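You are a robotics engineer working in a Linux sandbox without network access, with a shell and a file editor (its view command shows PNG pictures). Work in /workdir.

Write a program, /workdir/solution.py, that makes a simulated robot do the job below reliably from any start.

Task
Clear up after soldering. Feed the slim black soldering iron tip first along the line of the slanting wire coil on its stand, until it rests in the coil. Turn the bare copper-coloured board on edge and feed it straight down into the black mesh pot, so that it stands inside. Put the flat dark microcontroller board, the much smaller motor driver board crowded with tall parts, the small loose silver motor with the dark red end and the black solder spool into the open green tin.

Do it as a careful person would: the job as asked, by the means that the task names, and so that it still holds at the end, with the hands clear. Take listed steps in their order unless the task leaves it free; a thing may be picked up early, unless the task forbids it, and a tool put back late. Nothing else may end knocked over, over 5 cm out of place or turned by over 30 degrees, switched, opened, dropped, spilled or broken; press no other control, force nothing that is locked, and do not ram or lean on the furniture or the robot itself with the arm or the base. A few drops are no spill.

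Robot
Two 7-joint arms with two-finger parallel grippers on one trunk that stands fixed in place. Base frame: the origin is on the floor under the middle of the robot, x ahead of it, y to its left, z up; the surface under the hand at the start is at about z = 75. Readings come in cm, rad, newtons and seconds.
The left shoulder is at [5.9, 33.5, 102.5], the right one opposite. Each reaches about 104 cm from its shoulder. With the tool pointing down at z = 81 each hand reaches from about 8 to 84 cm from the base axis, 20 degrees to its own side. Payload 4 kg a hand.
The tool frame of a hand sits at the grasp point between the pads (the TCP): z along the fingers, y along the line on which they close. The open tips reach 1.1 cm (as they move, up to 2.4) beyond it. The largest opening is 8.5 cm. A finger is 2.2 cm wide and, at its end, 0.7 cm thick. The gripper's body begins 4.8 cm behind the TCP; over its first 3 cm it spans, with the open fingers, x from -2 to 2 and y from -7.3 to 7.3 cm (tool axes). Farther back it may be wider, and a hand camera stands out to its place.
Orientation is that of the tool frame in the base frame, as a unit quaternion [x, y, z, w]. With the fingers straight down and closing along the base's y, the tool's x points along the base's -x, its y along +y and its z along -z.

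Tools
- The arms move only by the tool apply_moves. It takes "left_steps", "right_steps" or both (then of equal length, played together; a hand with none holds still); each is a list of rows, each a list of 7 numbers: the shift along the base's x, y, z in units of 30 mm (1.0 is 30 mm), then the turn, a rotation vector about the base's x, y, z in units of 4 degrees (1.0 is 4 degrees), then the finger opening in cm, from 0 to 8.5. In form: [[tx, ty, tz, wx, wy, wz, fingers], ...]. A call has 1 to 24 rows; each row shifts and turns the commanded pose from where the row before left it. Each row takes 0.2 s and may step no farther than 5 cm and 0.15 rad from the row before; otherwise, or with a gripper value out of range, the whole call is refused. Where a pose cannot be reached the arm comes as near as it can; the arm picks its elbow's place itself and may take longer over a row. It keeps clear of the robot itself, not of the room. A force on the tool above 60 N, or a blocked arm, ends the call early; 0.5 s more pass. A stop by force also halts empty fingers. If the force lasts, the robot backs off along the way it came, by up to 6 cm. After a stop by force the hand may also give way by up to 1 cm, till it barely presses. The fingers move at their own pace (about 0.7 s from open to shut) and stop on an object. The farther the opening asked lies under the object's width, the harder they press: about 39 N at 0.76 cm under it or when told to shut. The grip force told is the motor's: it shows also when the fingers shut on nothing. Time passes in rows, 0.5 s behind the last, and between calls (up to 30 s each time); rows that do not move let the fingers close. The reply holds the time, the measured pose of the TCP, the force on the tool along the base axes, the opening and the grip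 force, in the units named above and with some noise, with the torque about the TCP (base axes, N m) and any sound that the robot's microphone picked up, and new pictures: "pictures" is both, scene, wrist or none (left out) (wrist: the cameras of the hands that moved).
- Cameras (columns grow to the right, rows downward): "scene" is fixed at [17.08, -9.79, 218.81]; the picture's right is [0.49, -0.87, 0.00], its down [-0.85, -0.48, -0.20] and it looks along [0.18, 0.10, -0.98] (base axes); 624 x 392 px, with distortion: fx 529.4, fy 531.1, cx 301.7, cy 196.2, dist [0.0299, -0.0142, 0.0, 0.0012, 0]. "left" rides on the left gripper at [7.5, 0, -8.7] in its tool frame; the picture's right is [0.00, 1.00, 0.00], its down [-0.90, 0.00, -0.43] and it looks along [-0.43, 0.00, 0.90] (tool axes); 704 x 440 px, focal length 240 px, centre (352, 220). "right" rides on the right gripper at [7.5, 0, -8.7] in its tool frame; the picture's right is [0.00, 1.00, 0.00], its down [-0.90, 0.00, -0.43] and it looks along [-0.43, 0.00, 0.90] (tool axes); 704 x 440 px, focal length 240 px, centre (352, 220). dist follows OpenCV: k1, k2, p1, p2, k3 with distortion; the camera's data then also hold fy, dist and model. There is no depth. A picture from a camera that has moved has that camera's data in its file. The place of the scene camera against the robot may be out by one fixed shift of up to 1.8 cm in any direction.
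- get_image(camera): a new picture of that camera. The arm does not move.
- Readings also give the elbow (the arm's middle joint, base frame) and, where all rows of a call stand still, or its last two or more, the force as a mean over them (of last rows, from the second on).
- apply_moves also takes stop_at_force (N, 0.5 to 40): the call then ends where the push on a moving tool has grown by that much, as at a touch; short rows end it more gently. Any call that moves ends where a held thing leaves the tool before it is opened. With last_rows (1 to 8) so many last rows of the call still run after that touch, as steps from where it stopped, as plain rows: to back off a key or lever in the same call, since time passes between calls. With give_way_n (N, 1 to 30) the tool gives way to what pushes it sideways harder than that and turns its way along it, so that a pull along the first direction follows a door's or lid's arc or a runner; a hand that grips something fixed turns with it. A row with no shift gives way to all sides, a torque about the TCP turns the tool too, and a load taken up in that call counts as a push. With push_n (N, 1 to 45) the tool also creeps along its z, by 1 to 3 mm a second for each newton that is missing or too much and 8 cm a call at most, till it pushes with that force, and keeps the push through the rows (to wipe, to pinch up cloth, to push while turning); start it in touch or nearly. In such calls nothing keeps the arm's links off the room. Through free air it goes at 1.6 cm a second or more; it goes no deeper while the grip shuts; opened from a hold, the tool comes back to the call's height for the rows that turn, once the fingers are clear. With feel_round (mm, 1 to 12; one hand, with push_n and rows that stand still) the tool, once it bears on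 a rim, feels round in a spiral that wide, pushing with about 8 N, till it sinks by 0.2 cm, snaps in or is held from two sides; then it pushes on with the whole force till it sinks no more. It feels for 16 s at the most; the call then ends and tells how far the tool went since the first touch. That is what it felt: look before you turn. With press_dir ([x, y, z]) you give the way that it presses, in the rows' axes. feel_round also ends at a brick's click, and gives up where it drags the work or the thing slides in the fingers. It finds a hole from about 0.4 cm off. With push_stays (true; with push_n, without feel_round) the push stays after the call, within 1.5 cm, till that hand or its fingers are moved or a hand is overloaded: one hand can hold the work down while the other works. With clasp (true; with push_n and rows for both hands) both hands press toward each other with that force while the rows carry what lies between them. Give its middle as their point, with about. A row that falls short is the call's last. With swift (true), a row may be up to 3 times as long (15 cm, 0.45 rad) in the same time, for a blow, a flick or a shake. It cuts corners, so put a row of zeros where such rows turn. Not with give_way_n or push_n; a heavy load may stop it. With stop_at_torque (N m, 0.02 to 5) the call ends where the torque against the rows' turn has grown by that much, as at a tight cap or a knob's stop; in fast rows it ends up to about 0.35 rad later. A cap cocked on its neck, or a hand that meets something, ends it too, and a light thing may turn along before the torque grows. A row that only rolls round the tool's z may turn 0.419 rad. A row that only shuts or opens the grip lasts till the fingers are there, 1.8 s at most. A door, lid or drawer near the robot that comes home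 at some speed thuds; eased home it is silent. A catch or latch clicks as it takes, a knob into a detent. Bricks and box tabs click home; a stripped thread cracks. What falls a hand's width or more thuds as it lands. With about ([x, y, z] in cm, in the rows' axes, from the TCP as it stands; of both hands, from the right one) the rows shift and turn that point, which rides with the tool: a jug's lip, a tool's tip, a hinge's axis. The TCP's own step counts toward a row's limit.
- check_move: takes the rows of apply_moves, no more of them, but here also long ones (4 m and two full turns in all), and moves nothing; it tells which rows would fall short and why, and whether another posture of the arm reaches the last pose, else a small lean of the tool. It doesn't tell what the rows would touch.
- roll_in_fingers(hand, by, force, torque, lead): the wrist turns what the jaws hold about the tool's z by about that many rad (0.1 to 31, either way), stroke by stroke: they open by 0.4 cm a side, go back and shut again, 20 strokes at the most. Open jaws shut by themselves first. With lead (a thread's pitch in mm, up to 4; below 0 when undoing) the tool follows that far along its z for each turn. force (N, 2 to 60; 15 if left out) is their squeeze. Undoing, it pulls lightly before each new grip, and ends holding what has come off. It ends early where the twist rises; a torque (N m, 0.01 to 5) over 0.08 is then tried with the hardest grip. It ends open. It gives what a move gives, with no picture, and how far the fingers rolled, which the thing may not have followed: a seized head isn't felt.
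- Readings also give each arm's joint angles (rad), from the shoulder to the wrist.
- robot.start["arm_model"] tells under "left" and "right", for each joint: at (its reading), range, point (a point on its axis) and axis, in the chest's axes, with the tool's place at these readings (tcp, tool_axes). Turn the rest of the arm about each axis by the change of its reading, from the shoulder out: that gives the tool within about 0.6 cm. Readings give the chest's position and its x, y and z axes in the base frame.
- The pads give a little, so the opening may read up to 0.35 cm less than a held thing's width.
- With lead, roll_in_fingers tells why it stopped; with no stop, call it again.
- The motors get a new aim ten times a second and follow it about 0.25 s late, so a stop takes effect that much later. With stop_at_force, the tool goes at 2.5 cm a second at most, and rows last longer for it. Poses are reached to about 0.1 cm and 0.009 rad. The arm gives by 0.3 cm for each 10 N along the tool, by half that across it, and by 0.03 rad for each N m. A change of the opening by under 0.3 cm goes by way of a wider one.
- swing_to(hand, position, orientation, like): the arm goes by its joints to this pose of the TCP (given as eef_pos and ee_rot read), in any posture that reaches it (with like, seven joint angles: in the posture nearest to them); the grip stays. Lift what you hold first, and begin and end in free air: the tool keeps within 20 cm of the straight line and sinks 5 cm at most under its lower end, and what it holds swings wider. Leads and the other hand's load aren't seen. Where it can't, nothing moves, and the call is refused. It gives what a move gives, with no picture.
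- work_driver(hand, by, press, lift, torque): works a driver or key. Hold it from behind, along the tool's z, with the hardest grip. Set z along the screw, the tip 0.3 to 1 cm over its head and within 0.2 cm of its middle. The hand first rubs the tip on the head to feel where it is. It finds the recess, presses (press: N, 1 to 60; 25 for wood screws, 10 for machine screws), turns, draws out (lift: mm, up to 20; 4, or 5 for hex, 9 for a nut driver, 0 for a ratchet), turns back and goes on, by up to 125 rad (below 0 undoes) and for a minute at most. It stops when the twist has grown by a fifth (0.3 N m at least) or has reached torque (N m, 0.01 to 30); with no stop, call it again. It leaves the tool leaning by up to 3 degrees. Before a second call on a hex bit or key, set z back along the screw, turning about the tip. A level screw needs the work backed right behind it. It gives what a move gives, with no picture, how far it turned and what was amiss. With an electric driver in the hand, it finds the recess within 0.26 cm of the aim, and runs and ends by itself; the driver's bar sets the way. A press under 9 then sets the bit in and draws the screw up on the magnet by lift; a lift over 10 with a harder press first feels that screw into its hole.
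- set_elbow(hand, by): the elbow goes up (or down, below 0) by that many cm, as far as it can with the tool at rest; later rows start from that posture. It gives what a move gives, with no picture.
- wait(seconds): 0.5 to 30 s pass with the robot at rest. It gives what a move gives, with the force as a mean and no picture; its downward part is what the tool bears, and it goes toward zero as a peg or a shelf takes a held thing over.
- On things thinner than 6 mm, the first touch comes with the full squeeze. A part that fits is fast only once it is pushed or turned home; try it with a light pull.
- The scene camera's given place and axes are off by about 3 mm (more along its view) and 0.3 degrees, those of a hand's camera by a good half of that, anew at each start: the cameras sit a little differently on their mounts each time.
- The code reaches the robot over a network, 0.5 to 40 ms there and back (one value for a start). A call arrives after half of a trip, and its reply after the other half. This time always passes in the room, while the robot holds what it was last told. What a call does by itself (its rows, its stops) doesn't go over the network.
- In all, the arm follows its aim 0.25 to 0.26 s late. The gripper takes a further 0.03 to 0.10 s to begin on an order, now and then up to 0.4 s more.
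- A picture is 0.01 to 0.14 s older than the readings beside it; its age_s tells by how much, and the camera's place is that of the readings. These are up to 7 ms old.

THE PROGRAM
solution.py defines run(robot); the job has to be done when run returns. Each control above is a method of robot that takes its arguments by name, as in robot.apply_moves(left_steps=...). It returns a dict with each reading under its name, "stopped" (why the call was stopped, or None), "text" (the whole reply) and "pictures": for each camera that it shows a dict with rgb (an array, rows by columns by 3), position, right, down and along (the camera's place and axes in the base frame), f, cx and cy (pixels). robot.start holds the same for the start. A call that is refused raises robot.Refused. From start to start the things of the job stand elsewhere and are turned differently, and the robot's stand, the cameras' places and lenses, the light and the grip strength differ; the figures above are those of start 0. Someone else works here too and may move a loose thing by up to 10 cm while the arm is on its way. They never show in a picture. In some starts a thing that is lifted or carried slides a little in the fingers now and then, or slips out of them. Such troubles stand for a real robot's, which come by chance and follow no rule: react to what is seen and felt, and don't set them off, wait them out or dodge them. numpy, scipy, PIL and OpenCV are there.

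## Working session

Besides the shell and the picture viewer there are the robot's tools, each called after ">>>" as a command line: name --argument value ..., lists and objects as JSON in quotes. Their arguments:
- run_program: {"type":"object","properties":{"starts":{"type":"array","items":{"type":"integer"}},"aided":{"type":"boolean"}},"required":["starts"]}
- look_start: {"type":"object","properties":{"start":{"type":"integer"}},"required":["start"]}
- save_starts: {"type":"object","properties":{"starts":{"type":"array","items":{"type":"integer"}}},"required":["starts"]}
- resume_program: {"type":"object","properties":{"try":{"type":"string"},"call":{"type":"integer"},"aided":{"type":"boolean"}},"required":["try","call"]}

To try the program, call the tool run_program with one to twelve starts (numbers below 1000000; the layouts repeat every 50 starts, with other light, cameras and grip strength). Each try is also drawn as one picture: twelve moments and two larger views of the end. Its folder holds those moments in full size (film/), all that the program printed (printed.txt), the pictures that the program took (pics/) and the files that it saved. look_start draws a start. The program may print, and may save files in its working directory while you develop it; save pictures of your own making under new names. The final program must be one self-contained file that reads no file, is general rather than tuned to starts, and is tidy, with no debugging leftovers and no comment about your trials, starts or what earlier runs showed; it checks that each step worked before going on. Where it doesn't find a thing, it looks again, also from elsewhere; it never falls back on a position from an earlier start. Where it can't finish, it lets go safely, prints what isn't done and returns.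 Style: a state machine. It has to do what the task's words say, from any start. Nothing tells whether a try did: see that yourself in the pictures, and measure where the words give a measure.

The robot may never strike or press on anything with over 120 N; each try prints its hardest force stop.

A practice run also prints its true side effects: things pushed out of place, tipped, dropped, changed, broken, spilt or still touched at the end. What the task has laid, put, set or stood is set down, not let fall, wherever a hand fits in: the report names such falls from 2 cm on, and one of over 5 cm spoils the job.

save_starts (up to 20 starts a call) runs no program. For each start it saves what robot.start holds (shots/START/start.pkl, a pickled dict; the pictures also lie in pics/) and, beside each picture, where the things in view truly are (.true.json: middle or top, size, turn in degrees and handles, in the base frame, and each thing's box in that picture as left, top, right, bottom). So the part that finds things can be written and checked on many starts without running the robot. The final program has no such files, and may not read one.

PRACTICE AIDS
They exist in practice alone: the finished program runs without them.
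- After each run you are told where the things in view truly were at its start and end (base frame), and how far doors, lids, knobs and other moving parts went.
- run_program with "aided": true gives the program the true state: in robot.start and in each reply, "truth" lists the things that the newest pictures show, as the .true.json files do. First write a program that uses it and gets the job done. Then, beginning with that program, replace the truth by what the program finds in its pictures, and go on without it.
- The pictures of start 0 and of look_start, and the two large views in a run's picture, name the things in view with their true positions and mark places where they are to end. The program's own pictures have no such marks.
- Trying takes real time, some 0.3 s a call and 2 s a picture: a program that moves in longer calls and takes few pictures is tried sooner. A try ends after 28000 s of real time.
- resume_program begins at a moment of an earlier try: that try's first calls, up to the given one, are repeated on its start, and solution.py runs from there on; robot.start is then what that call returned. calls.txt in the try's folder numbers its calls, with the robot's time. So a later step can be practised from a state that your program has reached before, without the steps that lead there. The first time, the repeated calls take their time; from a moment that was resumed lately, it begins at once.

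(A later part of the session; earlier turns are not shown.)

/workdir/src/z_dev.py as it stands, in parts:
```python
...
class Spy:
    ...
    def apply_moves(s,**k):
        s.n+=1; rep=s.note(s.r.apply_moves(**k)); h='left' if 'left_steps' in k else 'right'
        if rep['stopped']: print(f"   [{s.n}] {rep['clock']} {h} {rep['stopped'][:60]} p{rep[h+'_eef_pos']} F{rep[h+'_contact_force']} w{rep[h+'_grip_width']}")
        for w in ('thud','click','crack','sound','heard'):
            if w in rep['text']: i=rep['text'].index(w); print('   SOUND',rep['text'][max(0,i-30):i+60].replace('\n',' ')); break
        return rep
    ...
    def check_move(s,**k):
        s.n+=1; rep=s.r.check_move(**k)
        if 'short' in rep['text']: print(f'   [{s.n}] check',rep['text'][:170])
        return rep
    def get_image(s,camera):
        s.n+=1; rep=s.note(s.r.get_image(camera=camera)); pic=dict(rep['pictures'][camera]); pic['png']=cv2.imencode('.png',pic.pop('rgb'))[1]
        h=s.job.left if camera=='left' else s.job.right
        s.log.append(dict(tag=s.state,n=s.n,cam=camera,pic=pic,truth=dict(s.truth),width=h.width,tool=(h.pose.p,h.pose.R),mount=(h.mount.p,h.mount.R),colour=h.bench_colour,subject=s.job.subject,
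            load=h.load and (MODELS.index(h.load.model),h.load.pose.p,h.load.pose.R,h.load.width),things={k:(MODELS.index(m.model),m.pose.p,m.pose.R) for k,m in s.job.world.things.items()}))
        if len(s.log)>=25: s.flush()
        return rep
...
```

View /tmp/s45.png

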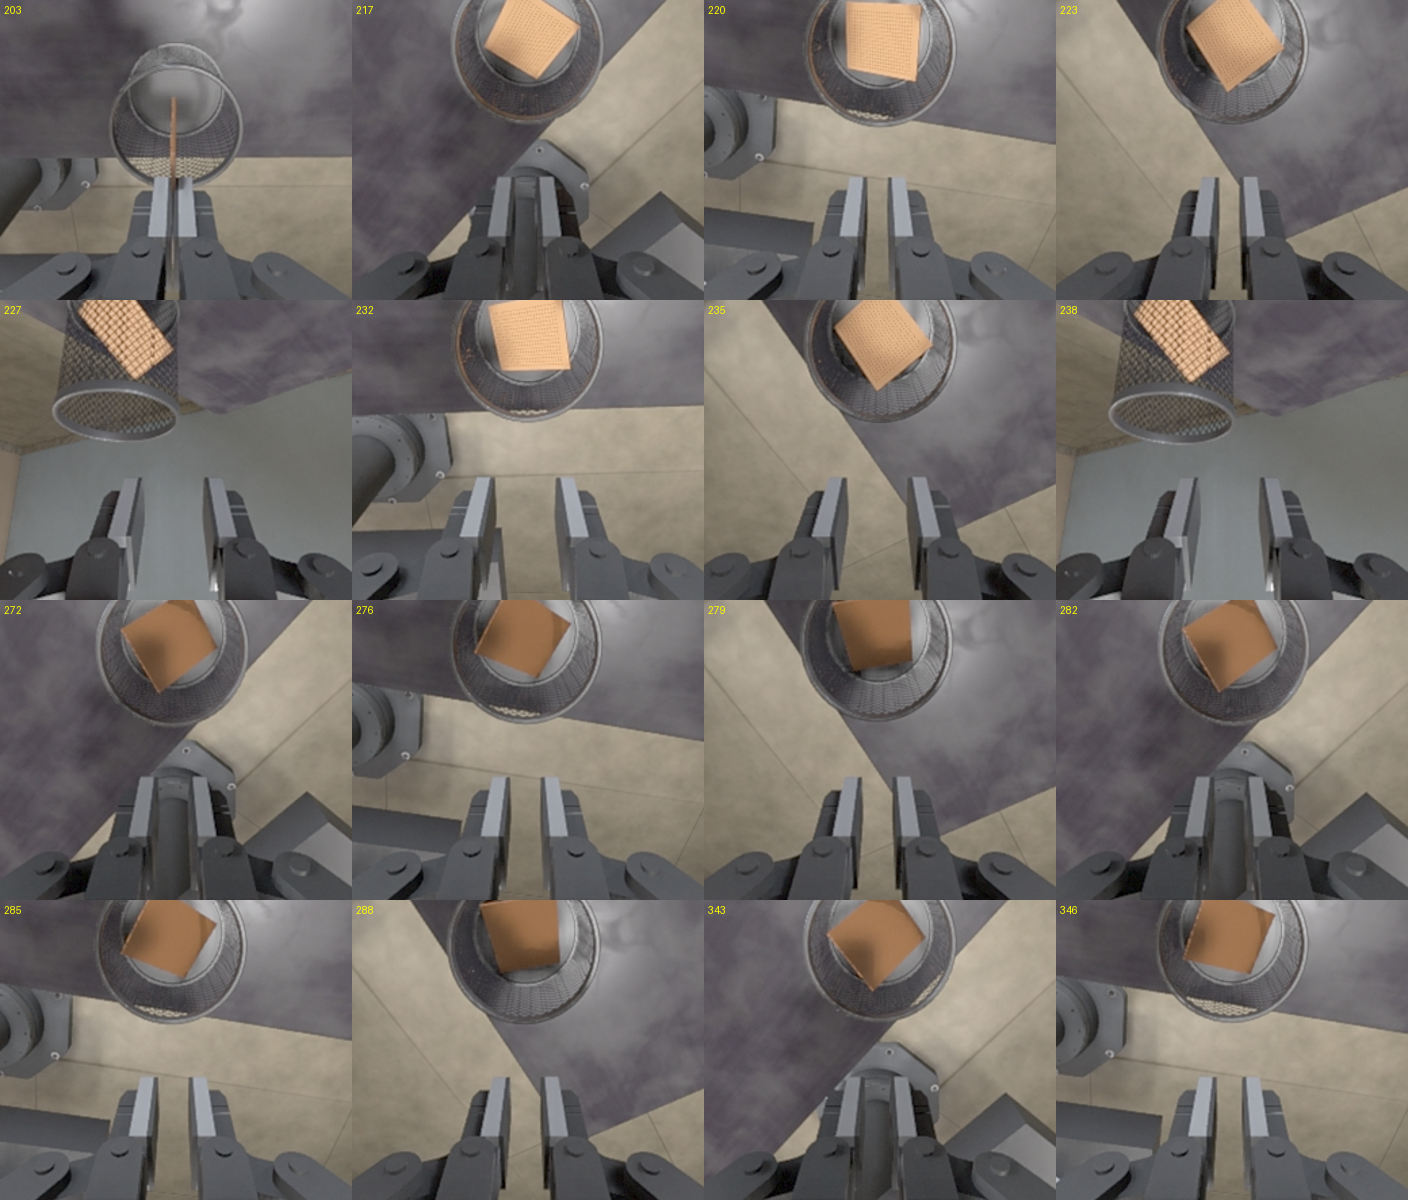

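```bash
cd /workdir; cat src/d_arm.py
```

```text
# ---------------------------------------------------------------- the hands

USUAL_POSTURE = [0.0, 0.3, 0.0, 1.3, 0.0, 1.5, 0.0]         # joint angles in rad: elbow up, camera ahead
SHUT = 0.08                                     # fingers that stand closer than this hold nothing


class Trouble(Exception):
    """A step went wrong and has to be taken up again."""


class NoWay(Trouble):
    """A hand can't get to where it is needed."""


class Dropped(Trouble):
    def __init__(self, match):
        super().__init__(f'the {match.model.name} left the fingers')
        self.match = match


def swing_and_azimuth(R):
    """Splits tool axes into the lean from straight down (a rotation vector) and the turn about the vertical."""
    size = np.hypot(R[0, 2], R[1, 2])
    swing = np.array([R[1, 2], -R[0, 2], 0.0]) * np.arctan2(size, -R[2, 2]) / max(size, 1e-9)
    return swing, bearing(cv2.Rodrigues(-swing)[0] @ R[:, 0])


def perch(y):
    """A pose high over the bench, where an arm has room to change its posture."""
    return Pose(np.array([47.0, np.clip(y, -34, 34), 114.0]), pointing_down(0))


class Hand:
    """One arm with its gripper and camera."""

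    def __init__(self, robot, side, readings):
        self.robot, self.side, self.readings = robot, side, readings
        self.sign = 1 if side == 'left' else -1
        self.shoulder = np.array([5.9, 33.5 * self.sign, 102.5])
        self.home = Pose(np.array([40.0, 42.0 * self.sign, 106.0]), pointing_down(0))
        self.aim = 8.5                          # the opening last asked for
        self.load = None
        self.mount = Pose(np.zeros(3))
        self.bench_colour = np.full(3, 40.0)

    @property
    def pose(self):
        return Pose(np.array(self.readings[f'{self.side}_eef_pos'], float),
                    Rotation.from_quat(self.readings[f'{self.side}_ee_rot']).as_matrix())

    @property
    def width(self):
        return float(np.clip(self.readings[f'{self.side}_grip_width'], 0, 8.5))

    @property
    def winding(self):
        """How far the shoulder has turned round or the wrist has flipped over; from 1 on it hampers the arm."""
        q = self.readings[f'{self.side}_joint angles']
        return max(abs(q[0]), abs(q[4]) if q[5] < -0.3 else 0) / 1.9

    def body(self):
        """Points on the hand and on what it holds."""
        points = [edge_points(gripper_boxes(round(self.width, 1)), 1.2)]
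        if self.load:
            points.append(self.load.pose.apply(SURFACES[self.load.model]))
        return self.pose.apply(np.vstack(points))

    def outward(self, pose):
        """From the shoulder to the wrist."""
        return pose.back(31).p - self.shoulder

    def azimuth(self, pose):
        """The camera side's azimuth, counted so that it never passes the wrist's stop."""
        arm = bearing(self.outward(pose))
        return arm + wrap(swing_and_azimuth(pose.R)[1] - arm)

    def strain(self, pose):
        """How near a pose lies to the arm's limits; infinite beyond them."""
        arm = self.outward(pose)
        span = np.linalg.norm(arm)
        twist = abs(self.azimuth(pose) - bearing(arm))
        if not 25 < span < 71.5 or twist > 150:
            return np.inf
        dip = np.degrees(np.arccos((span ** 2 + 31.4 ** 2 - 42.1 ** 2) / (2 * span * 31.4)))
        forearm = turn([-arm[1], arm[0], 0], dip) @ arm / span
        bend = np.degrees(np.arccos(np.clip(forearm @ pose.R[:, 2], -1, 1)))
        if bend > 110:
            return np.inf
        return float(ramp(span, 65, 71.5) + ramp(twist, 90, 150) + ramp(bend, 95, 110) + ramp(bend, 20, 0))

    def between(self, a, b, step, angle, eased=False):
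        """Poses from a to b, no farther apart than this step and angle."""
        swings = [swing_and_azimuth(pose.R)[0] for pose in (a, b)]
        first, last = self.azimuth(a), self.azimuth(b)
        total = np.degrees(np.linalg.norm(swings[1] - swings[0])) + abs(last - first)
        count = max(np.linalg.norm(b.p - a.p) / step, total / angle, 1e-3)
        shares = np.linspace(0, 1, int(np.ceil(count * (1.5 if eased else 1))) + 1)[1:]
        if eased:
            shares = shares ** 2 * (3 - 2 * shares)
        return [Pose(a.p + (b.p - a.p) * t, cv2.Rodrigues(swings[0] * (1 - t) + swings[1] * t)[0]
                     @ pointing_down(first + (last - first) * t)) for t in shares]

    def rows(self, poses):
        chain = [self.pose, *poses]
        return [[*map(float, (b.p - a.p) / 3), *map(float, np.degrees(Rotation.from_matrix(b.R @ a.R.T).as_rotvec()) / 4),
                 float(self.aim)] for a, b in zip(chain, chain[1:])]

    def can_follow(self, waypoints):
        """Asks the robot whether the arm gets through these poses."""
        try:
            reply = self.robot.check_move(**{f'{self.side}_steps': self.rows(self.path(waypoints, 40, 50)[:24])})
        except self.robot.Refused:
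            return False
        return not reply.get(f'{self.side} hand would fall short')

    def send(self, rows, **options):
        """One call of the robot; tells why it was stopped, if it was."""
        self.readings.update(self.robot.apply_moves(**{f'{self.side}_steps': rows}, **options))
        return self.readings['stopped'] or ''

    def play(self, rows, guard=None):
        """Plays rows; tells whether the guard force ended them."""
        for first in range(0, len(rows), 24):
            stopped = self.send(rows[first:first + 24], **({'stop_at_force': guard} if guard else {}))
            emptied = 'held thing left' in stopped
            if self.load and (emptied or self.width < max(self.load.width - 0.55, SHUT)):
                raise self.fate_of_load()
            if emptied:
                break
            if stopped and guard:
                return True
            if stopped:
                raise Trouble(f'the {self.side} arm was stopped')
        return False

    def fate_of_load(self):
        """Shuts the fingers to feel whether a load that has slipped is still between them."""
        load, self.aim = self.load, 0.0
        self.send(self.rows([self.pose] * 3))
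        if self.width < SHUT:
            self.load = None
            return Dropped(Match(load.model, self.pose @ load.pose, 0.0))
        self.load = replace(load, width=self.width)
        return Trouble(f'the {load.model.name} has turned in the fingers')

    def path(self, waypoints, step, angle, eased=False):
        chain = [self.pose, *waypoints]
        return [pose for a, b in zip(chain, chain[1:]) for pose in self.between(a, b, step, angle, eased)]

    def move(self, *waypoints):
        """Goes through free air."""
        step, angle = (3.0, 7.0) if self.load else (4.5, 8.0)
        self.play(self.rows(self.path(waypoints, step, angle, eased=True)))
        distance, angle = self.pose.gap(waypoints[-1])
        if distance > 1.2 or angle > 5:
            raise Trouble(f'the {self.side} arm fell short')

    def swing(self, goal):
        """Goes by the joints into the arm's usual posture, if the robot finds a way there."""
        with contextlib.suppress(self.robot.Refused):
            self.readings.update(self.robot.swing_to(hand=self.side, position=goal.p.tolist(), like=USUAL_POSTURE,
                                                     orientation=Rotation.from_matrix(goal.R).as_quat().tolist()))

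    def untwist(self, height):
        """Goes to this height while the last joint turns to the middle of its range."""
        here, twist = self.pose, np.degrees(self.readings[f'{self.side}_joint angles'][6]) * self.sign
        self.play(self.rows([Pose(here.p + (height - here.p[2]) * t * UP, here.R @ turn(UP, -twist * t))
                             for t in np.linspace(0, 1, 25)[1:]]))

    def settle(self, goal, tolerance=0.08):
        """Takes out the small error that a move leaves."""
        for _ in range(3):
            distance, angle = self.pose.gap(goal)
            if distance > tolerance or angle > 5 * tolerance:
                self.play(self.rows([*self.between(self.pose, goal, 1.0, 3.0), goal]))

    def glide(self, *waypoints, step=1.2):
        """Goes gently, close by other things."""
        self.play(self.rows(self.path(waypoints, step, 4.0, eased=True)))

    def creep(self, *waypoints, step, guard):
        """Goes slowly and stops at a touch; tells whether it did."""
        return self.play(self.rows([*self.path(waypoints, step, 2.0), waypoints[-1]]), guard)

    def fingers(self, opening):
        self.aim = float(np.clip(opening, 0, 8.5))
        self.play(self.rows([self.pose] * 3))

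    def let_go(self, spare):
        self.load = None
        self.fingers(self.width + spare)

    def look(self):
        picture = self.robot.get_image(camera=self.side)['pictures'][self.side]
        return View(picture, self.mount, self.bench_colour, self.width, self.load)
```

```bash
cd /workdir; cat build.sh; cat src/z_dev.py | head -90; sed -n '/def fell_into_tin/,/picking up/p;/def take_part/,/def recover/p' src/f_job.py; sed -n '/^def grasps_of/,/^class Load/p' src/b2_shapes.py; sed -n '/^def box_grasps/,/^def /p' src/b2_shapes.py | head -40
```

```text
#!/bin/bash
cd /workdir/src
cat a_head.py b_models.py b2_shapes.py c_vision.py d_arm.py e_world.py f_job.py > ../prog.py
if [ "$1" = final ]; then cp ../prog.py ../solution.py; else cat ../prog.py z_dev.py > ../solution.py; fi
cd .. && python3 -c "import solution"


# ---- development tracing
import pickle, time, traceback, functools
TR={'tin':'battery tin','board':'copper perfboard','pot':'pen pot','stand':'iron stand','iron':'cordless soldering iron','controller':'microcontroller board','driver':'motor driver board','motor':'small brushed motor','spool':'solder spool'}
RESUME=None; LIMIT=900
def pm(m): return m and (MODELS.index(m.model),m.pose.p,m.pose.R)
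def snapshot(j):
    return dict(things={k:pm(m) for k,m in j.world.things.items()},clutter=j.world.clutter,spots=j.world.free_spots,front=j.world.front,done=set(j.done),fallen=set(j.world.fallen),roll=j.roll,lost=pm(j.lost),step=j.step,subject=j.subject,hand=j.hand.side,
      hands={h.side:dict(mount=(h.mount.p,h.mount.R),colour=h.bench_colour,aim=h.aim,load=h.load and (*pm(h.load),h.load.width)) for h in j.hands})
def restore(j,s):
    j.world.things={k:Match(MODELS[v[0]],Pose(v[1],v[2]),1.0) for k,v in s['things'].items()}; j.world.clutter=s['clutter'].astype(float); j.world.free_spots=s['spots']; j.world.front=s.get('front',s['things']['stand'][1][0]-21.2 if 'stand' in s['things'] else 28)
    j.world.fallen=s.get('fallen',set()); j.roll=s.get('roll',0); l=s.get('lost'); j.lost=l and Match(MODELS[l[0]],Pose(l[1],l[2]),0); j.done=s['done']; j.step=s['step']; j.subject=s['subject']; j.hand=getattr(j,s['hand'])
    for h in j.hands:
        d=s['hands'][h.side]; h.mount=Pose(*d['mount']); h.bench_colour=d['colour']; h.aim=d['aim']; l=d['load']; h.load=l and Load(MODELS[l[0]],Pose(l[1],l[2]),l[3])
class Spy:
    def __init__(s,robot):
        s.r=robot; s.start=robot.start; s.Refused=robot.Refused; s.log=[]; s.snaps={}; s.held={}; s.q={}; s.qs=[]; s.n=RESUME[0] if RESUME else 0; s.files=0; s.truth={}; s.last=robot.start; s.state=''; s.job=None; s.note(robot.start); s.t0=time.process_time()
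    def note(s,rep):
        for x in rep.get('truth') or []:
            k=x['name']+('_top' if 'top' in x else ''); o=s.truth.get(k)
            if o and k in TR.values() and 'centre' in x and np.linalg.norm(np.subtract(o['centre'],x['centre']))>0.25 and x['centre'][2]<82 and not any(h.load and TR[h.load.model.name]==k for h in s.job.hands): print('   TRUTH',k,o['centre'],'->',x['centre'],x['yaw'],x.get('tilt'))
            s.truth[k]=x
        if 'clock' in rep: s.last=rep
        if s.n>LIMIT+(RESUME[0] if RESUME else 0): raise RuntimeError('call limit')
        for h in ('left','right'):
            q=rep.get(h+'_joint angles')
            if q is not None: s.qs.append((s.n,h,q,rep[h+'_eef_pos'],rep[h+'_ee_rot']))
            if q is not None and (q[5]<-0.3)!=s.q.get(h+'w',False): s.q[h+'w']=q[5]<-0.3; print(f'   [{s.n}] WRIST',h,np.round(q,1))
            if q is not None and abs(q[0])>1.7 and abs(abs(q[0])-s.q.get(h,0))>0.35: s.q[h]=abs(q[0]); print(f'   [{s.n}] Q',h,np.round(q,1),rep[h+'_eef_pos'])
        for h in s.job.hands if s.job and 'left_eef_pos' in rep else ():
            t=h.load and [x for x in rep.get('truth') or [] if x['name']==TR[h.load.model.name] and 'centre' in x]
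            if not h.load: s.held.pop(h.side,None)
            if t:
                tool=Pose(np.array(rep[h.side+'_eef_pos']),Rotation.from_quat(rep[h.side+'_ee_rot']).as_matrix()); P=tool@h.load.pose; t=t[0]
                d=(t['centre']-P.apply([0,0,h.load.model.size[2]/2]))@tool.R
                a=t.get('tilt',0)-np.degrees(np.arccos(min(1,abs(P.R[2,0 if h.load.model.name=='iron' else 2])))); a=a if t.get('tilt',0)<=90 else 0
                o=s.held.get(h.side)
                if o is None or np.linalg.norm(o[0]-d)>0.22 or abs(o[1]-a)>3: print(f'   [{s.n}] HELD {h.load.model.name} off',d.round(2),round(a,1),'w',rep[h.side+'_grip_width'],'z',round(P.p[2],1)); s.held[h.side]=d,a
        return rep
    def apply_moves(s,**k):
        s.n+=1; rep=s.note(s.r.apply_moves(**k)); h='left' if 'left_steps' in k else 'right'
        if rep['stopped']: print(f"   [{s.n}] {rep['clock']} {h} {rep['stopped'][:60]} p{rep[h+'_eef_pos']} F{rep[h+'_contact_force']} w{rep[h+'_grip_width']}")
        for w in ('thud','click','crack','sound','heard'):
            if w in rep['text']: i=rep['text'].index(w); print('   SOUND',rep['text'][max(0,i-30):i+60].replace('\n',' ')); break
        return rep
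    def swing_to(s,**k):
        s.n+=1; rep=s.note(s.r.swing_to(**k)); print(f'   [{s.n}] SWING',rep['text'][:100],rep[k['hand']+'_joint angles']); return rep
    def check_move(s,**k):
        s.n+=1; rep=s.r.check_move(**k)
        if 'short' in rep['text']: print(f'   [{s.n}] check',rep['text'][:170])
        return rep
    def get_image(s,camera):
        s.n+=1; rep=s.note(s.r.get_image(camera=camera)); pic=dict(rep['pictures'][camera]); pic['png']=cv2.imencode('.png',pic.pop('rgb'))[1]
        h=s.job.left if camera=='left' else s.job.right
        s.log.append(dict(tag=s.state,n=s.n,cam=camera,pic=pic,truth=dict(s.truth),width=h.width,tool=(h.pose.p,h.pose.R),mount=(h.mount.p,h.mount.R),colour=h.bench_colour,subject=s.job.subject,
            load=h.load and (MODELS.index(h.load.model),h.load.pose.p,h.load.pose.R,h.load.width),things={k:(MODELS.index(m.model),m.pose.p,m.pose.R) for k,m in s.job.world.things.items()}))
        if len(s.log)>=25: s.flush()
        return rep
    def flush(s):
        pickle.dump(s.log,open(f'log{s.files:02d}.pkl','wb')); s.files+=1; s.log=[]
def trace(spy):
    def state(n):
        f=getattr(Job,n)
        def g(self):
            spy.snaps[spy.n]=(n,snapshot(self)); spy.state=n; print(f'[{spy.n}] {n} {self.step}/{self.subject} t={spy.last["clock"]} cpu={time.process_time()-spy.t0:.0f}'); return f(self)
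        setattr(Job,n,g)
    for n in 'survey move_aside take_iron aim_iron feed_iron leave_iron take_board hand_over feed_board check_board take_pot tip_pot return_pot take_part place_part check_part recover find_lost review finish'.split(): state(n)
    def show(m):
        if m is None: return 'None'
        t=spy.truth.get(TR[m.model.name]); e=''
        if t and spy.start.get('truth'): e=f" err {(m.pose.p[:2]-t['centre'][:2]).round(2)} {wrap(m.pose.yaw-t['yaw']-90*(m.model.name=='iron'),m.model.period or 1):.1f}"
        return f'{m.model.name}#{MODELS.index(m.model)} {m.score:.2f} seen {m.seen:.2f} {m.pose.p.round(2)} {m.pose.yaw:.0f}{e}'
    def after(cls,n,say):
        f=getattr(cls,n)
        def g(*a,**k):
            r=f(*a,**k); say(r,*a); return r
        setattr(cls,n,g)
    after(World,'spot',lambda r,w,name,views,around,radius: print(f'   [{spy.n}] spot r{radius} v{len(views)}',show(r)))
    def mapped(r,w,*a):
        for m in w.things.values(): print('   survey',show(m))
        pickle.dump((w.clutter,w.free_spots),open('clutter.pkl','wb')); print('   clutter',len(w.clutter),'spots',len(w.free_spots))
    after(World,'map_clutter',mapped)
    after(Job,'calibrate',lambda r,j,h,p: print('   mount',h.side,h.mount.p.round(2),np.degrees(Rotation.from_matrix(h.mount.R).as_rotvec()).round(2)))
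    after(Sight,'shift',lambda r,s,m,p: print(f'   [{spy.n}] shift',{3:'coil',4:'handle'}[len(m)],r[0][:2].round(2),round(r[1],2)))
    after(Job,'board_in_pot',lambda r,j: print(f'   [{spy.n}] lean',r,j.board_slid))
    after(World,'covered',lambda r,*a: print(f'   [{spy.n}] covered',r))
    after(Job,'in_place',lambda r,j,n,v: print(f'   [{spy.n}] in_place',n,r))
    after(Hand,'fingers',lambda r,h,o: print(f"   [{spy.n}] fingers {h.side} {o:.2f} w{h.width} g{spy.last[h.side+'_grip_force']} F{spy.last[h.side+'_contact_force']} p{h.pose.p} z{h.pose.R[:,2].round(2)} az{h.azimuth(h.pose):.0f}"))
import builtins
    def fell_into_tin(self, name):
        """Looks for a lost part all over the tin."""
        self.lie_in_tin(self.left, [])
        tin = self.world.things['tin']
        match = self.world.spot(name, self.inspect(self.left, tin, (-35, 35)), tin.pose.p, 9)
        return bool(match) and match.odds > 0.8 and self.verify(name, [match])

    # ------------------------------------------------------------ picking up and setting down
    def take_part(self):
        self.take(self.hand, self.subject)
        return self.place_part

    def place_part(self):
        hand, confirmed = self.hand, False
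        for caution in (0.4, 1.0, 2.5):
            tin = self.world.things['tin'].pose
            places = self.world.tin_places(hand, hand.load, caution)
            _, place = self.first_reached(hand, places, lambda found: self.above(hand, found[1], HIGH))
            if (confirmed or self.in_place('tin', hand.look())) and self.set_down(hand, place):
                return self.check_part
            self.locate(hand, 'tin')
            confirmed = tin.resembles(self.world.things['tin'].pose, 1.0)
        raise Trouble(f'the {self.subject} finds no way down into the tin')

    def check_part(self):
        if not self.lie_in_tin(self.hand, [self.subject]):
            raise Dropped(self.world.things.pop(self.subject))
        self.done.add(self.subject)
        return self.choose

    def recover(self):
def grasps_of(model):
    leans, all_round = (0, 12, -12, 24, -24, 34, -34), range(0, 360, 15)
    if model.tumbled and model.round:
        width, spare, slack = {'driver': (3.2, 3.0, 1.5), 'motor': (2.4, 1.8, 0.5), 'spool': (4.4, 2.4, 1.0)}[model.name]
        return [*grasps(all_round, width, (0, 0, 1.2), 0.25, leans, spare=(spare, spare - 0.9), slack=slack)]
    return [*itertools.chain(*{
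        # The iron is taken ahead of its switch.
        'iron': [grasps((0,), 1.2, (-0.9, 0, 0.6), 0.08, (10, 0, 18), spare=(1.6, 0.8)),
                 *(makeshifts(grasps((0, 180), 1.2, (x, 0, 0.6), 0.08, leans, (0, 15, -15, 30, -30), (1.6, 0.8), cost))
                   for x, cost in ((-0.9, 0.0), (1.8, 1.0)))],
        'board': [edge_grasps((90, 270), 5.0),
                  *(makeshifts(edge_grasps(azimuths, width, (0, offset, -offset), (-20, 20, -35, 35)))
                    for azimuths, width, offset in (((90, 270), 5.0, 2.2), ((0, 180), 6.6, 1.5)))],
        'pot': [rim_grasps(all_round)],
        'controller': [grasps((90, 270), 5.6, (0, 0.3, 0.7), 0.12, leans),
                       grasps((0, 180), 6.9, (0, 0, 0.7), 0.12, leans, spare=(1.4, 0.9), cost=2.0)],
        # From the side it is taken off its middle, where a pad would be caught between two of its stiff wires.
        'driver': [grasps((90, 270), 4.3, (0, 0, 1.3), 0.25, leans),
                   *(grasps((0, 180), 2.3, (x, 0, 1.3), 0.25, leans, (0, 10, -10), cost=0.4) for x in (0.75, -0.75))],
        'motor': [grasps((90, 270), 2.4, (0, 0, 1.2), 0.2, leans),
                  grasps((90, 270), 2.4, (0, 0, 1.2), 0.2, leans, (10, -10, 20, -20), cost=2.0),
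                  grasps((0, 180), 3.2, (0, 0.2, 1.2), 0.2, leans, spare=(2.0, 1.2), cost=3.0, slack=0.9)],
        'spool': [grasps(all_round, 4.4, (0, 0, 1.2), 0.25, leans),
                  grasps(all_round, 4.4, (0, 0, 1.8), 1.25, leans[:5], cost=3.0)]}[model.name])]


@dataclass(frozen=True)
class Load:
```

```bash
cd /workdir; sed -n '90,140p' src/z_dev.py; sed -n '/^def grasps(/,/^def makeshifts/p;/^def rim_grasps/,/^def /p' src/b2_shapes.py; sed -n '/^def crowding/,/^def /p;/def surroundings/,/^    def [a-r]/p;/def tin_places/,/^    def [a-s]/p' src/e_world.py; ls tools; ls runs | tail -3
```

```text
import builtins
def run(robot):
    global print
    print=functools.partial(builtins.print,file=open('log.txt','w'),flush=True)
    spy=Spy(robot); trace(spy); job=spy.job=Job(spy)
    try:
        if RESUME:
            restore(job,pickle.loads(RESUME[2])); job.survey=getattr(job,RESUME[1]); job.run()
        else: job.run()
    except Exception: builtins.print(traceback.format_exc()[-600:]); print(traceback.format_exc())
    spy.flush(); pickle.dump(spy.snaps,open("snaps.pkl","wb")); pickle.dump(spy.qs,open("qs.pkl","wb"))
    for k in TR.values():
        t=spy.truth.get(k)
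        if t and k in (TR['iron'],TR['board']): print('END',k,t['centre'],t['yaw'],t.get('tilt'))
    builtins.print('setbacks',{k:v for k,v in job.setbacks.items() if v},'done',len(job.done),'cpu',round(time.process_time()))
def grasps(azimuths, width, point, lowest, pitches, rolls=(0,), spare=(1.8, 0.9), cost=0.0, slack=0.5):
    """Grasps round a point of a thing that leave the fingers `lowest` above the surface."""
    for azimuth, pitch, roll, extra in itertools.product(azimuths, pitches, rolls, spare):
        R = pointing_down(azimuth, pitch, roll)
        depth = (point[2] - lowest - 1.1 * abs(R[2, 0]) - (width / 2 + extra / 2 + 0.3) * abs(R[2, 1])) / -R[2, 2]
        tool = Pose(np.array(point) + R[:, 2] * (depth - tip_reach(width)), R)
        lean = abs(pitch - pitches[0]) + max(-pitch - 12, 0) + 1.5 * abs(roll)
        yield Grasp(tool, width, min(width + extra, 8.5), cost + lean / 25 + 0.6 * (spare[0] - extra), slack)


def edge_grasps(azimuths, width, offsets=(0,), pitches=(-20, 20)):
    """Grasps of the thin board: the hand leans and bears on the bench, so that a corner of each pad bites its edge."""
    for azimuth, offset, pitch in itertools.product(azimuths, offsets, pitches):
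        R = pointing_down(azimuth, pitch)
        corner = np.array([-1.1 * np.sign(pitch), 0, tip_reach(width + 0.7)])
        yield Grasp(Pose(offset * heading(azimuth) - R @ corner, R), width, width + 0.7,
                    abs(offset) + abs(pitch) / 10 - 2, press=0.2)


def rim_grasps(azimuths):
def rim_grasps(azimuths):
    """Pinches of the pot's rim, with the hand leaning so that it can tip the pot far over."""
    """Pinches of the pot's rim, with the hand leaning so that it can tip the pot far over."""
    for azimuth, side in itertools.product(azimuths, (1, -1)):
    for azimuth, side in itertools.product(azimuths, (1, -1)):
        R = pointing_down(azimuth, RIM_PITCH)
        R = pointing_down(azimuth, RIM_PITCH)
        yield Grasp(Pose((POT_RIM - BENCH) * UP + R @ (0, side * POT_RADIUS, -1.2), R), 0.65, 2.4, 0.0)
        yield Grasp(Pose((POT_RIM - BENCH) * UP + R @ (0, side * POT_RADIUS, -1.2), R), 0.65, 2.4, 0.0)




def makeshifts(options):
def makeshifts(options):
def crowding(room):
    """What it costs to pass something this closely."""
    return np.where(room < 0.1, np.inf, 2.5 * np.maximum(0.0, 1.3 - room) ** 2)


def trespass(points):
    def surroundings(self, match):
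        """What a hand that takes a thing has to keep clear of: all but the thing and what it lies on."""
        return self.obstacles(without=[match.model.name, *['controller'] * int(match.pose.p[2] > TIN_FLOOR + 0.5)])

    def seated_iron(self):
        return Match(model_of('iron'), coil_pose(self.things['stand'].pose, *SEATED), 1.0)

    def unclaimed(self, name, xs, ys):
        """Tells the places at which no other thing stands that could be taken for a part."""
        points = np.column_stack([np.ravel(xs), np.ravel(ys), np.full(np.size(xs), TIN_FLOOR)])
        free = np.ones(len(points), bool)
        for other, match in self.things.items():
            if other != name and other in (*PARTS, 'stand', 'pot') and name in PARTS and match is not self.base(name):
                free &= solid_distance(match.model, match.pose.local(points)) > 0.6
        return free.reshape(np.shape(xs))

    def plausible(self, match):
    def tin_places(self, hand, load, caution=0.4):
        """The free places in the tin for a load, as (cost, pose), the best first; `caution` is the weight of room."""
        tin, obstacles = self.things['tin'].pose, self.obstacles(without=[load.model.name])
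        grid, levels = Grid(-24, -22, 24, 22, 5), np.arange(0, 9, 0.25)
        gaps = obstacles.gaps(tin, grid, levels)
        spots = np.mgrid[-6.4:6.5:0.2, -4.4:4.5:0.2].reshape(2, -1).T
        detours = 0.35 * load.model.radius * np.hypot(*(np.array([spots[:, 0], abs(spots[:, 1])]).T - SLOTS[load.model.name]).T)
        spots, detours = spots[np.argsort(detours)], np.sort(detours)
        strides = np.array([1, grid.shape[1], grid.shape[0] * grid.shape[1]])
        starts = np.round((spots - grid.origin) * grid.per_cm).astype(int) @ strides[:2]
        bodies = SURFACES[load.model], load.pose.local(finger_points(round(min(load.width + RELEASE, 8.5), 1)))

        def rooms(body, chosen, skip=1):
            cells = np.floor(body * (grid.per_cm, grid.per_cm, 4) + (0.5, 0.5, 0)).astype(int)
            offsets = np.unique(cells[(cells[:, 2] >= 0) & (cells[:, 2] < len(levels))] @ strides)
            return gaps.ravel()[starts[chosen, None] + offsets[::skip]].min(axis=1)

        for rise in (0, 1.5):                   # on the floor, or else with a finger or an edge over the flat controller
            options = []
            for yaw in range(0, 360, 15 if load.model.round else 45):
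                lying = standing(0, 0, yaw, TIN_FLOOR - BENCH + rise)
                thing, fingers = map(lying.apply, bodies)
                open_spots = np.flatnonzero(rooms(np.vstack([thing, fingers]), np.arange(len(spots)), 12) > 0.1)[:600]
                tight = crowding(rooms(thing, open_spots) - 0.1) + 0.5 * crowding(rooms(fingers, open_spots))
                costs = detours[open_spots] + caution * tight + 3 * rise
                if load.model.name != 'spool':
                    costs += 3 * trespass(spots[open_spots, None] + thing[:, :2])
                options += [(costs[k], tin @ lying.shifted([*spots[open_spots[k]], 0])) for k in np.argsort(costs)[:3]]
            yield from cheapest_first(by_cost(options), lambda place: self.place_cost(hand, load, place, obstacles))

    def bare_spots(self, obstacles, model, near):
ba.py
bgrip.py
c1.py
c2.py
cal.py
close.py
closev.py
coil.py
dat.py
drops.py
drv.py
e1.py
e2.py
e3.py
ed.py
eye.py
flip.py
flip2.py
g1.py
g2.py
g3.py
g4.py
g5.py
geo.py
ik.py
lay.py
lay2.py
m1.py
m2.py
meet.py
mem.py
mem2.py
mont.py
moved.py
odd.py
odd2.py
p1.py
p2.py
p3.py
p4.py
plan.py
pp.py
res.py
respot.py
rt.py
rt2.py
setb.sh
show.sh
slips.py
snap.py
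surv.py
sv.py
sv2.py
t1.py
t2.py
tinb.py
tinc.py
tind.py
tmp.py
tmp2.py
views.py
zoom.py
057_start47
057_start48
057_start49
```

```bash
cd /workdir; cat tools/res.py; cat > /tmp/probe.py <<'EOF'
import numpy as np
from PIL import Image
def run(robot):
    s=robot.start
    print({k:s[k] for k in s if k.startswith('right_')})
    for c in ('right','scene'):
        r=robot.get_image(camera=c)
        print([(t['name'],t.get('centre'),t.get('yaw'),t.get('tilt')) for t in r.get('truth') or [] if t['name'] in ('pen pot','copper perfboard') and 'centre' in t])
    r=robot.check_move(right_steps=[[0,0,3,0,0,0,0]]); print(r['text'][:300])
    r=robot.check_move(right_steps=[[0,-3,2,0,0,0,0]]); print(r['text'][:300])
EOF
cp /tmp/probe.py solution.py
```

```text
# python3 -m tools.res RUN CALL [STATE] [EXTRA.py]: build solution.py for resuming
import sys,pickle,os,glob,subprocess,numpy as np
run,call=sys.argv[1],int(sys.argv[2]); state=sys.argv[3] if len(sys.argv)>3 and sys.argv[3]!='-' else None
if os.path.exists(run+'/snaps.pkl'):
    n,s=pickle.load(open(run+'/snaps.pkl','rb'))[call]; state=state or n
else:
    L=[e for f in sorted(glob.glob(run+'/log*.pkl')) for e in pickle.load(open(f,'rb'))]
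    e=[x for x in L if x['n']>call][0]; cl,sp=pickle.load(open(run+'/clutter.pkl','rb')); hands={}
    for side in('left','right'):
        x=[x for x in L if x['cam']==side][-1]; ld=e['load'] if e['cam']==side else None
        hands[side]=dict(mount=x['mount'],colour=x['colour'],load=ld,aim=max(0,ld[3]-1.2) if ld else 3.0)
    s=dict(things=e['things'],clutter=cl,spots=sp,done=set(),step=e['subject'],subject=e['subject'],hand=e['cam'],hands=hands)
s['clutter']=s['clutter'].astype(np.float16)
subprocess.run('./build.sh',check=True)
with open('solution.py','a') as f:
    f.write(f'\nRESUME=({call},{state!r},{pickle.dumps(s)!r})\n')
    for x in sys.argv[4:]: f.write(open(x).read())
print('resume',run,call,state)
```

>>> resume_program --try "057_start45" --call 340 --aided true

```text
start 45: the program ran to its end; ended at 492 s after 4 calls; force stops 0; side effects: pen pot tipped; pen pot was pushed out of place; pen pot is still touched; picture: runs/058_start45/film.png
truly, at the start (base frame, cm): cordless soldering iron middle [38.8, -8.8, 75.6], turned -90.0 degrees; iron stand coil top [57.0, -6.0, 76.2], turned -90.0 degrees; copper perfboard middle [46.1, -21.4, 75.1], turned 4.0 degrees; pen pot top [41.7, -50.6, 75.4], turned -126.0 degrees; microcontroller board middle [37.6, 3.5, 75.7], turned 6.0 degrees; battery tin top [51.1, 17.0, 75.4], turned 175.0 degrees; motor driver board middle [52.1, 4.3, 76.4], turned -34.0 degrees; small brushed motor middle [49.1, 41.2, 76.2], turned 155.0 degrees; solder spool middle [42.7, 45.5, 76.7], turned 164.0 degrees; iron stand middle [57.0, -8.0, 78.2], turned -90.0 degrees; battery tin middle [51.1, 17.0, 77.5], turned 175.0 degrees; data cable middle [67.6, -16.2, 75.3]; usb plug middle [72.3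, -11.2, 75.4], turned 17.0 degrees
truly, at the end (base frame, cm): cordless soldering iron middle [56.9, -8.9, 81.1], turned 17.0 degrees; iron stand coil top [56.9, -5.1, 76.2], turned -90.0 degrees; copper perfboard middle [43.0, -17.9, 75.1], turned -29.0 degrees; pen pot top [51.9, -2.0, 83.3], turned -59.0 degrees; microcontroller board middle [37.6, 3.5, 75.7], turned 6.0 degrees; battery tin top [51.1, 17.0, 75.4], turned 175.0 degrees; motor driver board middle [52.1, 4.3, 76.4], turned -34.0 degrees; small brushed motor middle [49.1, 41.2, 76.2], turned 155.0 degrees; solder spool middle [42.7, 45.5, 76.7], turned 164.0 degrees; iron power switch middle [56.1, -10.9, 83.2], slid to 0.0 (shut 0.0, open 0.6); pen pot middle [49.8, -6.0, 84.1], turned -59.0 degrees; iron stand middle [56.9, -7.1, 78.2], turned -90.0 degrees; data cable middle [67.6, -16.2, 75.3]; usb plug middle [72.3, -11.2, 75.4], turned 17.0 degrees; anticlockwise propeller middle [63.9, 58.5, 98.0], turned -90.0 degrees; battery tin middle [51.1, 17.0, 77.5], turned 175.0 degrees
truly, parts that move: front left motor turns from 0 (shut) to 360 (open) degrees: 0 at the start, 0 to 0 on the way, 0 at the end; front right motor turns from 0 (shut) to 360 (open) degrees: -0 at the start, -0 to -0 on the way, -0 at the end; pitch stick turns from 0 (shut) to 24 (open) degrees: 0 at the start, 0 to 0 on the way, 0 at the end; roll gimbal turns from 0 (shut) to 24 (open) degrees: -0 at the start, -0 to -0 on the way, -0 at the end; throttle stick turns from -24 (shut) to 24 (open) degrees: -24 at the start, -24 to -24 on the way, -24 at the end; sprung minus contact slides from 0 (shut) to 5 (open) mm: -0 at the start, -0 to -0 on the way, -0 at the end; kitchen scale tare button slides from 0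 (shut) to 2 (open) mm: -0 at the start, -0 to -0 on the way, -0 at the end; iron power switch slides from 0 (shut) to 6 (open) mm: 0 at the start, 0 to 0 on the way, 0 at the end
{'right_eef_pos': [50.43, -12.44, 85.88], 'right_ee_rot': [0.826, 0.476, 0.264, -0.148], 'right_contact_force': [-0.8, -0.5, -1.1], 'right_moment': [-0.07, 0.01, 0.04], 'right_grip_width': 0.64, 'right_grip_force': 24.8, 'right_joint angles': [-0.604, 0.916, -1.185, 2.107, -1.742, -0.375, 2.721], 'right_elbow': [32.75, -52.55, 128.59]}
[('copper perfboard', [43.0, -17.9, 75.1], -29.0, 0), ('pen pot', [49.8, -6.0, 84.1], -59.0, 80)]
[('copper perfboard', [43.0, -17.9, 75.1], -29.0, 0), ('pen pot', [49.8, -6.0, 84.1], -59.0, 80)]
every row is in reach
every row is in reach
```

>>> resume_program --try "057_start45" --call 224 --aided true

```text
start 45: the program ran to its end; ended at 310 s after 4 calls; force stops 0; side effects: pen pot tipped; pen pot was pushed out of place; perfboard is still touched; pen pot is still touched; picture: runs/059_start45/film.png
truly, at the start (base frame, cm): cordless soldering iron middle [38.8, -8.8, 75.6], turned -90.0 degrees; iron stand coil top [57.0, -6.0, 76.2], turned -90.0 degrees; copper perfboard middle [46.1, -21.4, 75.1], turned 4.0 degrees; pen pot top [41.7, -50.6, 75.4], turned -126.0 degrees; microcontroller board middle [37.6, 3.5, 75.7], turned 6.0 degrees; battery tin top [51.1, 17.0, 75.4], turned 175.0 degrees; motor driver board middle [52.1, 4.3, 76.4], turned -34.0 degrees; small brushed motor middle [49.1, 41.2, 76.2], turned 155.0 degrees; solder spool middle [42.7, 45.5, 76.7], turned 164.0 degrees; iron stand middle [57.0, -8.0, 78.2], turned -90.0 degrees; battery tin middle [51.1, 17.0, 77.5], turned 175.0 degrees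; data cable middle [67.6, -16.2, 75.3]; usb plug middle [72.3, -11.2, 75.4], turned 17.0 degrees
truly, at the end (base frame, cm): cordless soldering iron middle [56.9, -8.9, 81.1], turned 17.0 degrees; iron stand coil top [56.9, -5.1, 76.2], turned -90.0 degrees; copper perfboard middle [48.0, -10.3, 80.3], turned -37.0 degrees; pen pot top [48.9, -6.3, 85.5], turned 49.0 degrees; microcontroller board middle [37.6, 3.5, 75.7], turned 6.0 degrees; battery tin top [51.1, 17.0, 75.4], turned 175.0 degrees; motor driver board middle [52.1, 4.3, 76.4], turned -34.0 degrees; small brushed motor middle [49.1, 41.2, 76.2], turned 155.0 degrees; solder spool middle [42.7, 45.5, 76.7], turned 164.0 degrees; pen pot middle [47.2, -9.8, 83.2], turned 49.0 degrees; iron power switch middle [56.1, -10.9, 83.2], slid to 0.0 (shut 0.0, open 0.6); iron stand middle [56.9, -7.1, 78.2], turned -90.0 degrees; data cable middle [67.6, -16.2, 75.3]; usb plug middle [72.3, -11.2, 75.4], turned 17.0 degrees; anticlockwise propeller middle [63.9, 58.5, 98.0], turned -90.0 degrees; front left motor middle [63.9, 58.5, 94.8], turned to 0.0 degrees (shut 0.0, open 360.0)
truly, parts that move: front left motor turns from 0 (shut) to 360 (open) degrees: 0 at the start, 0 to 0 on the way, 0 at the end; front right motor turns from 0 (shut) to 360 (open) degrees: -0 at the start, -0 to -0 on the way, -0 at the end; pitch stick turns from 0 (shut) to 24 (open) degrees: 0 at the start, 0 to 0 on the way, 0 at the end; roll gimbal turns from 0 (shut) to 24 (open) degrees: -0 at the start, -0 to -0 on the way, -0 at the end; throttle stick turns from -24 (shut) to 24 (open) degrees: -24 at the start, -24 to -24 on the way, -24 at the end; sprung minus contact slides from 0 (shut) to 5 (open) mm: -0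 at the start, -0 to -0 on the way, -0 at the end; kitchen scale tare button slides from 0 (shut) to 2 (open) mm: -0 at the start, -0 to -0 on the way, -0 at the end; iron power switch slides from 0 (shut) to 6 (open) mm: 0 at the start, 0 to 0 on the way, 0 at the end
{'right_eef_pos': [47.94, -16.39, 80.88], 'right_ee_rot': [0.678, 0.392, 0.538, -0.313], 'right_contact_force': [-0.8, -0.5, -1.1], 'right_moment': [-0.09, 0.01, 0.04], 'right_grip_width': 0.6, 'right_grip_force': 24.0, 'right_joint angles': [-1.171, 1.803, -1.105, 2.258, 0.213, -0.141, 1.808], 'right_elbow': [21.25, -71.25, 93.39]}
[('copper perfboard', [47.9, -10.3, 80.3], -37.0, 36), ('pen pot', [47.2, -9.8, 83.2], 49.0, 121)]
[('copper perfboard', [48.0, -10.3, 80.3], -37.0, 36), ('pen pot', [47.2, -9.8, 83.2], 49.0, 121)]
every row is in reach
every row is in reach
```

```bash
cd /workdir; cp dev/prog_058.py solution.py; ls runs | tail -3
```

```text
057_start49
058_start45
059_start45
```

```bash
cd /workdir; cat > /tmp/probe.py <<'EOF'
import numpy as np
from scipy.spatial.transform import Rotation
def run(robot):
    def tell(tag):
        r=robot.get_image(camera='right')
        print(tag,[(t.get('centre'),t.get('tilt')) for t in r.get('truth') or [] if t['name'] in ('pen pot','copper perfboard') and 'centre' in t])
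    h=np.array([0.5,0.866,0]); axis=h*0.848+np.array([0,0,0.53])
    row=lambda d:[*map(float,d/3),0,0,0,0.0]
    for amp in (1.5,2.5,4.0):
        r=robot.apply_moves(right_steps=[row(s*amp*axis) for s in (1,-1)*3]); print(r['stopped'],r['right_eef_pos'],r['right_joint angles'],r['clock']); tell(amp)
EOF
cp /tmp/probe.py solution.py
```

```text
(no output)
```

>>> resume_program --try "057_start45" --call 224 --aided true

```text
start 45: the program ran to its end; ended at 315 s after 6 calls; force stops 0; side effects: pen pot tipped; pen pot was pushed out of place; perfboard is still touched; pen pot is still touched; picture: runs/060_start45/film.png
truly, at the start (base frame, cm): cordless soldering iron middle [38.8, -8.8, 75.6], turned -90.0 degrees; iron stand coil top [57.0, -6.0, 76.2], turned -90.0 degrees; copper perfboard middle [46.1, -21.4, 75.1], turned 4.0 degrees; pen pot top [41.7, -50.6, 75.4], turned -126.0 degrees; microcontroller board middle [37.6, 3.5, 75.7], turned 6.0 degrees; battery tin top [51.1, 17.0, 75.4], turned 175.0 degrees; motor driver board middle [52.1, 4.3, 76.4], turned -34.0 degrees; small brushed motor middle [49.1, 41.2, 76.2], turned 155.0 degrees; solder spool middle [42.7, 45.5, 76.7], turned 164.0 degrees; iron stand middle [57.0, -8.0, 78.2], turned -90.0 degrees; battery tin middle [51.1, 17.0, 77.5], turned 175.0 degrees; data cable middle [67.6, -16.2, 75.3]; usb plug middle [72.3, -11.2, 75.4], turned 17.0 degrees
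truly, at the end (base frame, cm): cordless soldering iron middle [56.9, -8.9, 81.1], turned 17.0 degrees; iron stand coil top [56.9, -5.1, 76.2], turned -90.0 degrees; copper perfboard middle [47.3, -11.4, 79.6], turned -32.0 degrees; pen pot top [48.4, -6.3, 85.2], turned 49.0 degrees; microcontroller board middle [37.6, 3.5, 75.7], turned 6.0 degrees; battery tin top [51.1, 17.0, 75.4], turned 175.0 degrees; motor driver board middle [52.1, 4.3, 76.4], turned -34.0 degrees; small brushed motor middle [49.1, 41.2, 76.2], turned 155.0 degrees; solder spool middle [42.7, 45.5, 76.7], turned 164.0 degrees; pen pot middle [46.9, -9.9, 83.0], turned 49.0 degrees; iron power switch middle [56.1, -10.9, 83.2], slid to 0.0 (shut 0.0, open 0.6); iron stand middle [56.9, -7.1, 78.2], turned -90.0 degrees; data cable middle [67.6, -16.2, 75.3]; usb plug middle [72.3, -11.2, 75.4], turned 17.0 degrees; anticlockwise propeller middle [63.9, 58.5, 98.0], turned -90.0 degrees; front left motor middle [63.9, 58.5, 94.8], turned to 0.0 degrees (shut 0.0, open 360.0)
truly, parts that move: iron power switch slides from 0 (shut) to 6 (open) mm: 0 at the start, 0 to 0 on the way, 0 at the end; front left motor turns from 0 (shut) to 360 (open) degrees: 0 at the start, 0 to 0 on the way, 0 at the end
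None [47.93, -16.26, 80.83] [-1.166, 1.805, -1.103, 2.258, 0.227, -0.147, 1.798] 311.5
1.5 [([47.9, -10.1, 80.2], 36), ([47.2, -9.6, 83.1], 120)]
None [47.92, -16.46, 80.91] [-1.173, 1.803, -1.107, 2.258, 0.188, -0.138, 1.833] 313.4
2.5 [([47.8, -10.4, 80.2], 36), ([47.1, -9.8, 83.1], 120)]
None [48.01, -16.51, 80.99] [-1.171, 1.796, -1.107, 2.255, 0.22, -0.134, 1.796] 315.4
4.0 [([47.3, -11.3, 79.6], 35), ([46.9, -9.9, 83.0], 119)]
```

```bash
cd /workdir; cp dev/prog_058.py solution.py
```

```text
(no output)
```

```bash
cd /workdir; cat > /tmp/probe.py <<'EOF'
import numpy as np
from scipy.spatial.transform import Rotation
def run(robot):
    def tell(tag):
        r=robot.get_image(camera='right')
        print(tag,[(t.get('centre'),t.get('tilt')) for t in r.get('truth') or [] if t['name'] in ('pen pot','copper perfboard') and 'centre' in t])
    h=np.array([0.5,0.866,0]); w=np.cross(h,[0,0,1])
    for k in range(6):
        r=robot.apply_moves(right_steps=[[0,0,0.2,*map(float,w*0.5),0.0]]*2+[[0,0,0,0,0,0,0.0]]*2); print(r['stopped'],r['right_eef_pos'],r['right_joint angles'],r['right_elbow']); tell(k)
EOF
cp /tmp/probe.py solution.py
```

```text
(no output)
```

>>> resume_program --try "057_start45" --call 224 --aided true

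```text
start 45: the program ran to its end; ended at 318 s after 12 calls; force stops 0; side effects: pen pot tipped; pen pot was pushed out of place; perfboard is still touched; pen pot is still touched; picture: runs/061_start45/film.png
truly, at the start (base frame, cm): cordless soldering iron middle [38.8, -8.8, 75.6], turned -90.0 degrees; iron stand coil top [57.0, -6.0, 76.2], turned -90.0 degrees; copper perfboard middle [46.1, -21.4, 75.1], turned 4.0 degrees; pen pot top [41.7, -50.6, 75.4], turned -126.0 degrees; microcontroller board middle [37.6, 3.5, 75.7], turned 6.0 degrees; battery tin top [51.1, 17.0, 75.4], turned 175.0 degrees; motor driver board middle [52.1, 4.3, 76.4], turned -34.0 degrees; small brushed motor middle [49.1, 41.2, 76.2], turned 155.0 degrees; solder spool middle [42.7, 45.5, 76.7], turned 164.0 degrees; iron stand middle [57.0, -8.0, 78.2], turned -90.0 degrees; battery tin middle [51.1, 17.0, 77.5], turned 175.0 degrees; data cable middle [67.6, -16.2, 75.3]; usb plug middle [72.3, -11.2, 75.4], turned 17.0 degrees
truly, at the end (base frame, cm): cordless soldering iron middle [56.9, -8.9, 81.1], turned 17.0 degrees; iron stand coil top [56.9, -5.1, 76.2], turned -90.0 degrees; copper perfboard middle [47.9, -10.4, 89.5], turned -44.0 degrees; pen pot top [47.6, -8.5, 95.9], turned 53.0 degrees; microcontroller board middle [37.6, 3.5, 75.7], turned 6.0 degrees; battery tin top [51.1, 17.0, 75.4], turned 175.0 degrees; motor driver board middle [52.1, 4.3, 76.4], turned -34.0 degrees; small brushed motor middle [49.1, 41.2, 76.2], turned 155.0 degrees; solder spool middle [42.7, 45.5, 76.7], turned 164.0 degrees; pen pot middle [46.6, -10.9, 92.2], turned 53.0 degrees; iron power switch middle [56.1, -10.9, 83.2], slid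 to 0.0 (shut 0.0, open 0.6); iron stand middle [56.9, -7.1, 78.2], turned -90.0 degrees; data cable middle [67.6, -16.2, 75.3]; usb plug middle [72.3, -11.2, 75.4], turned 17.0 degrees; anticlockwise propeller middle [63.9, 58.5, 98.0], turned -90.0 degrees; front left motor middle [63.9, 58.5, 94.8], turned to 0.0 degrees (shut 0.0, open 360.0)
truly, parts that move: iron power switch slides from 0 (shut) to 6 (open) mm: 0 at the start, 0 to 0 on the way, 0 at the end; front left motor turns from 0 (shut) to 360 (open) degrees: 0 at the start, 0 to 0 on the way, 0 at the end
None [47.94, -16.33, 82.15] [-1.21, 1.869, -1.129, 2.25, 0.246, -0.096, 1.822] [19.38, -71.16, 90.55]
0 [([48.0, -10.2, 81.9], 40), ([47.1, -9.9, 84.8], 125)]
None [47.99, -16.38, 83.32] [-1.248, 1.937, -1.154, 2.232, 0.274, -0.038, 1.836] [17.45, -70.79, 87.67]
1 [([48.0, -10.3, 83.4], 43), ([47.0, -10.1, 86.3], 129)]
None [47.93, -16.4, 84.51] [-1.279, 2.004, -1.176, 2.218, 0.297, 0.014, 1.852] [16.22, -70.02, 85.46]
2 [([47.9, -10.3, 84.9], 47), ([46.9, -10.3, 87.8], 132)]
None [47.95, -16.36, 85.71] [-1.307, 2.079, -1.201, 2.201, 0.318, 0.072, 1.869] [14.75, -69.02, 82.46]
3 [([47.9, -10.3, 86.5], 51), ([46.8, -10.5, 89.4], 136)]
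None [48.06, -16.35, 86.87] [-1.326, 2.145, -1.229, 2.182, 0.332, 0.124, 1.887] [13.98, -67.66, 80.38]
4 [([48.0, -10.3, 88.0], 54), ([46.7, -10.7, 90.8], 140)]
None [48.04, -16.33, 88.02] [-1.339, 2.203, -1.243, 2.159, 0.234, 0.18, 2.009] [13.02, -66.86, 78.26]
5 [([47.9, -10.4, 89.5], 58), ([46.6, -10.9, 92.2], 144)]
```

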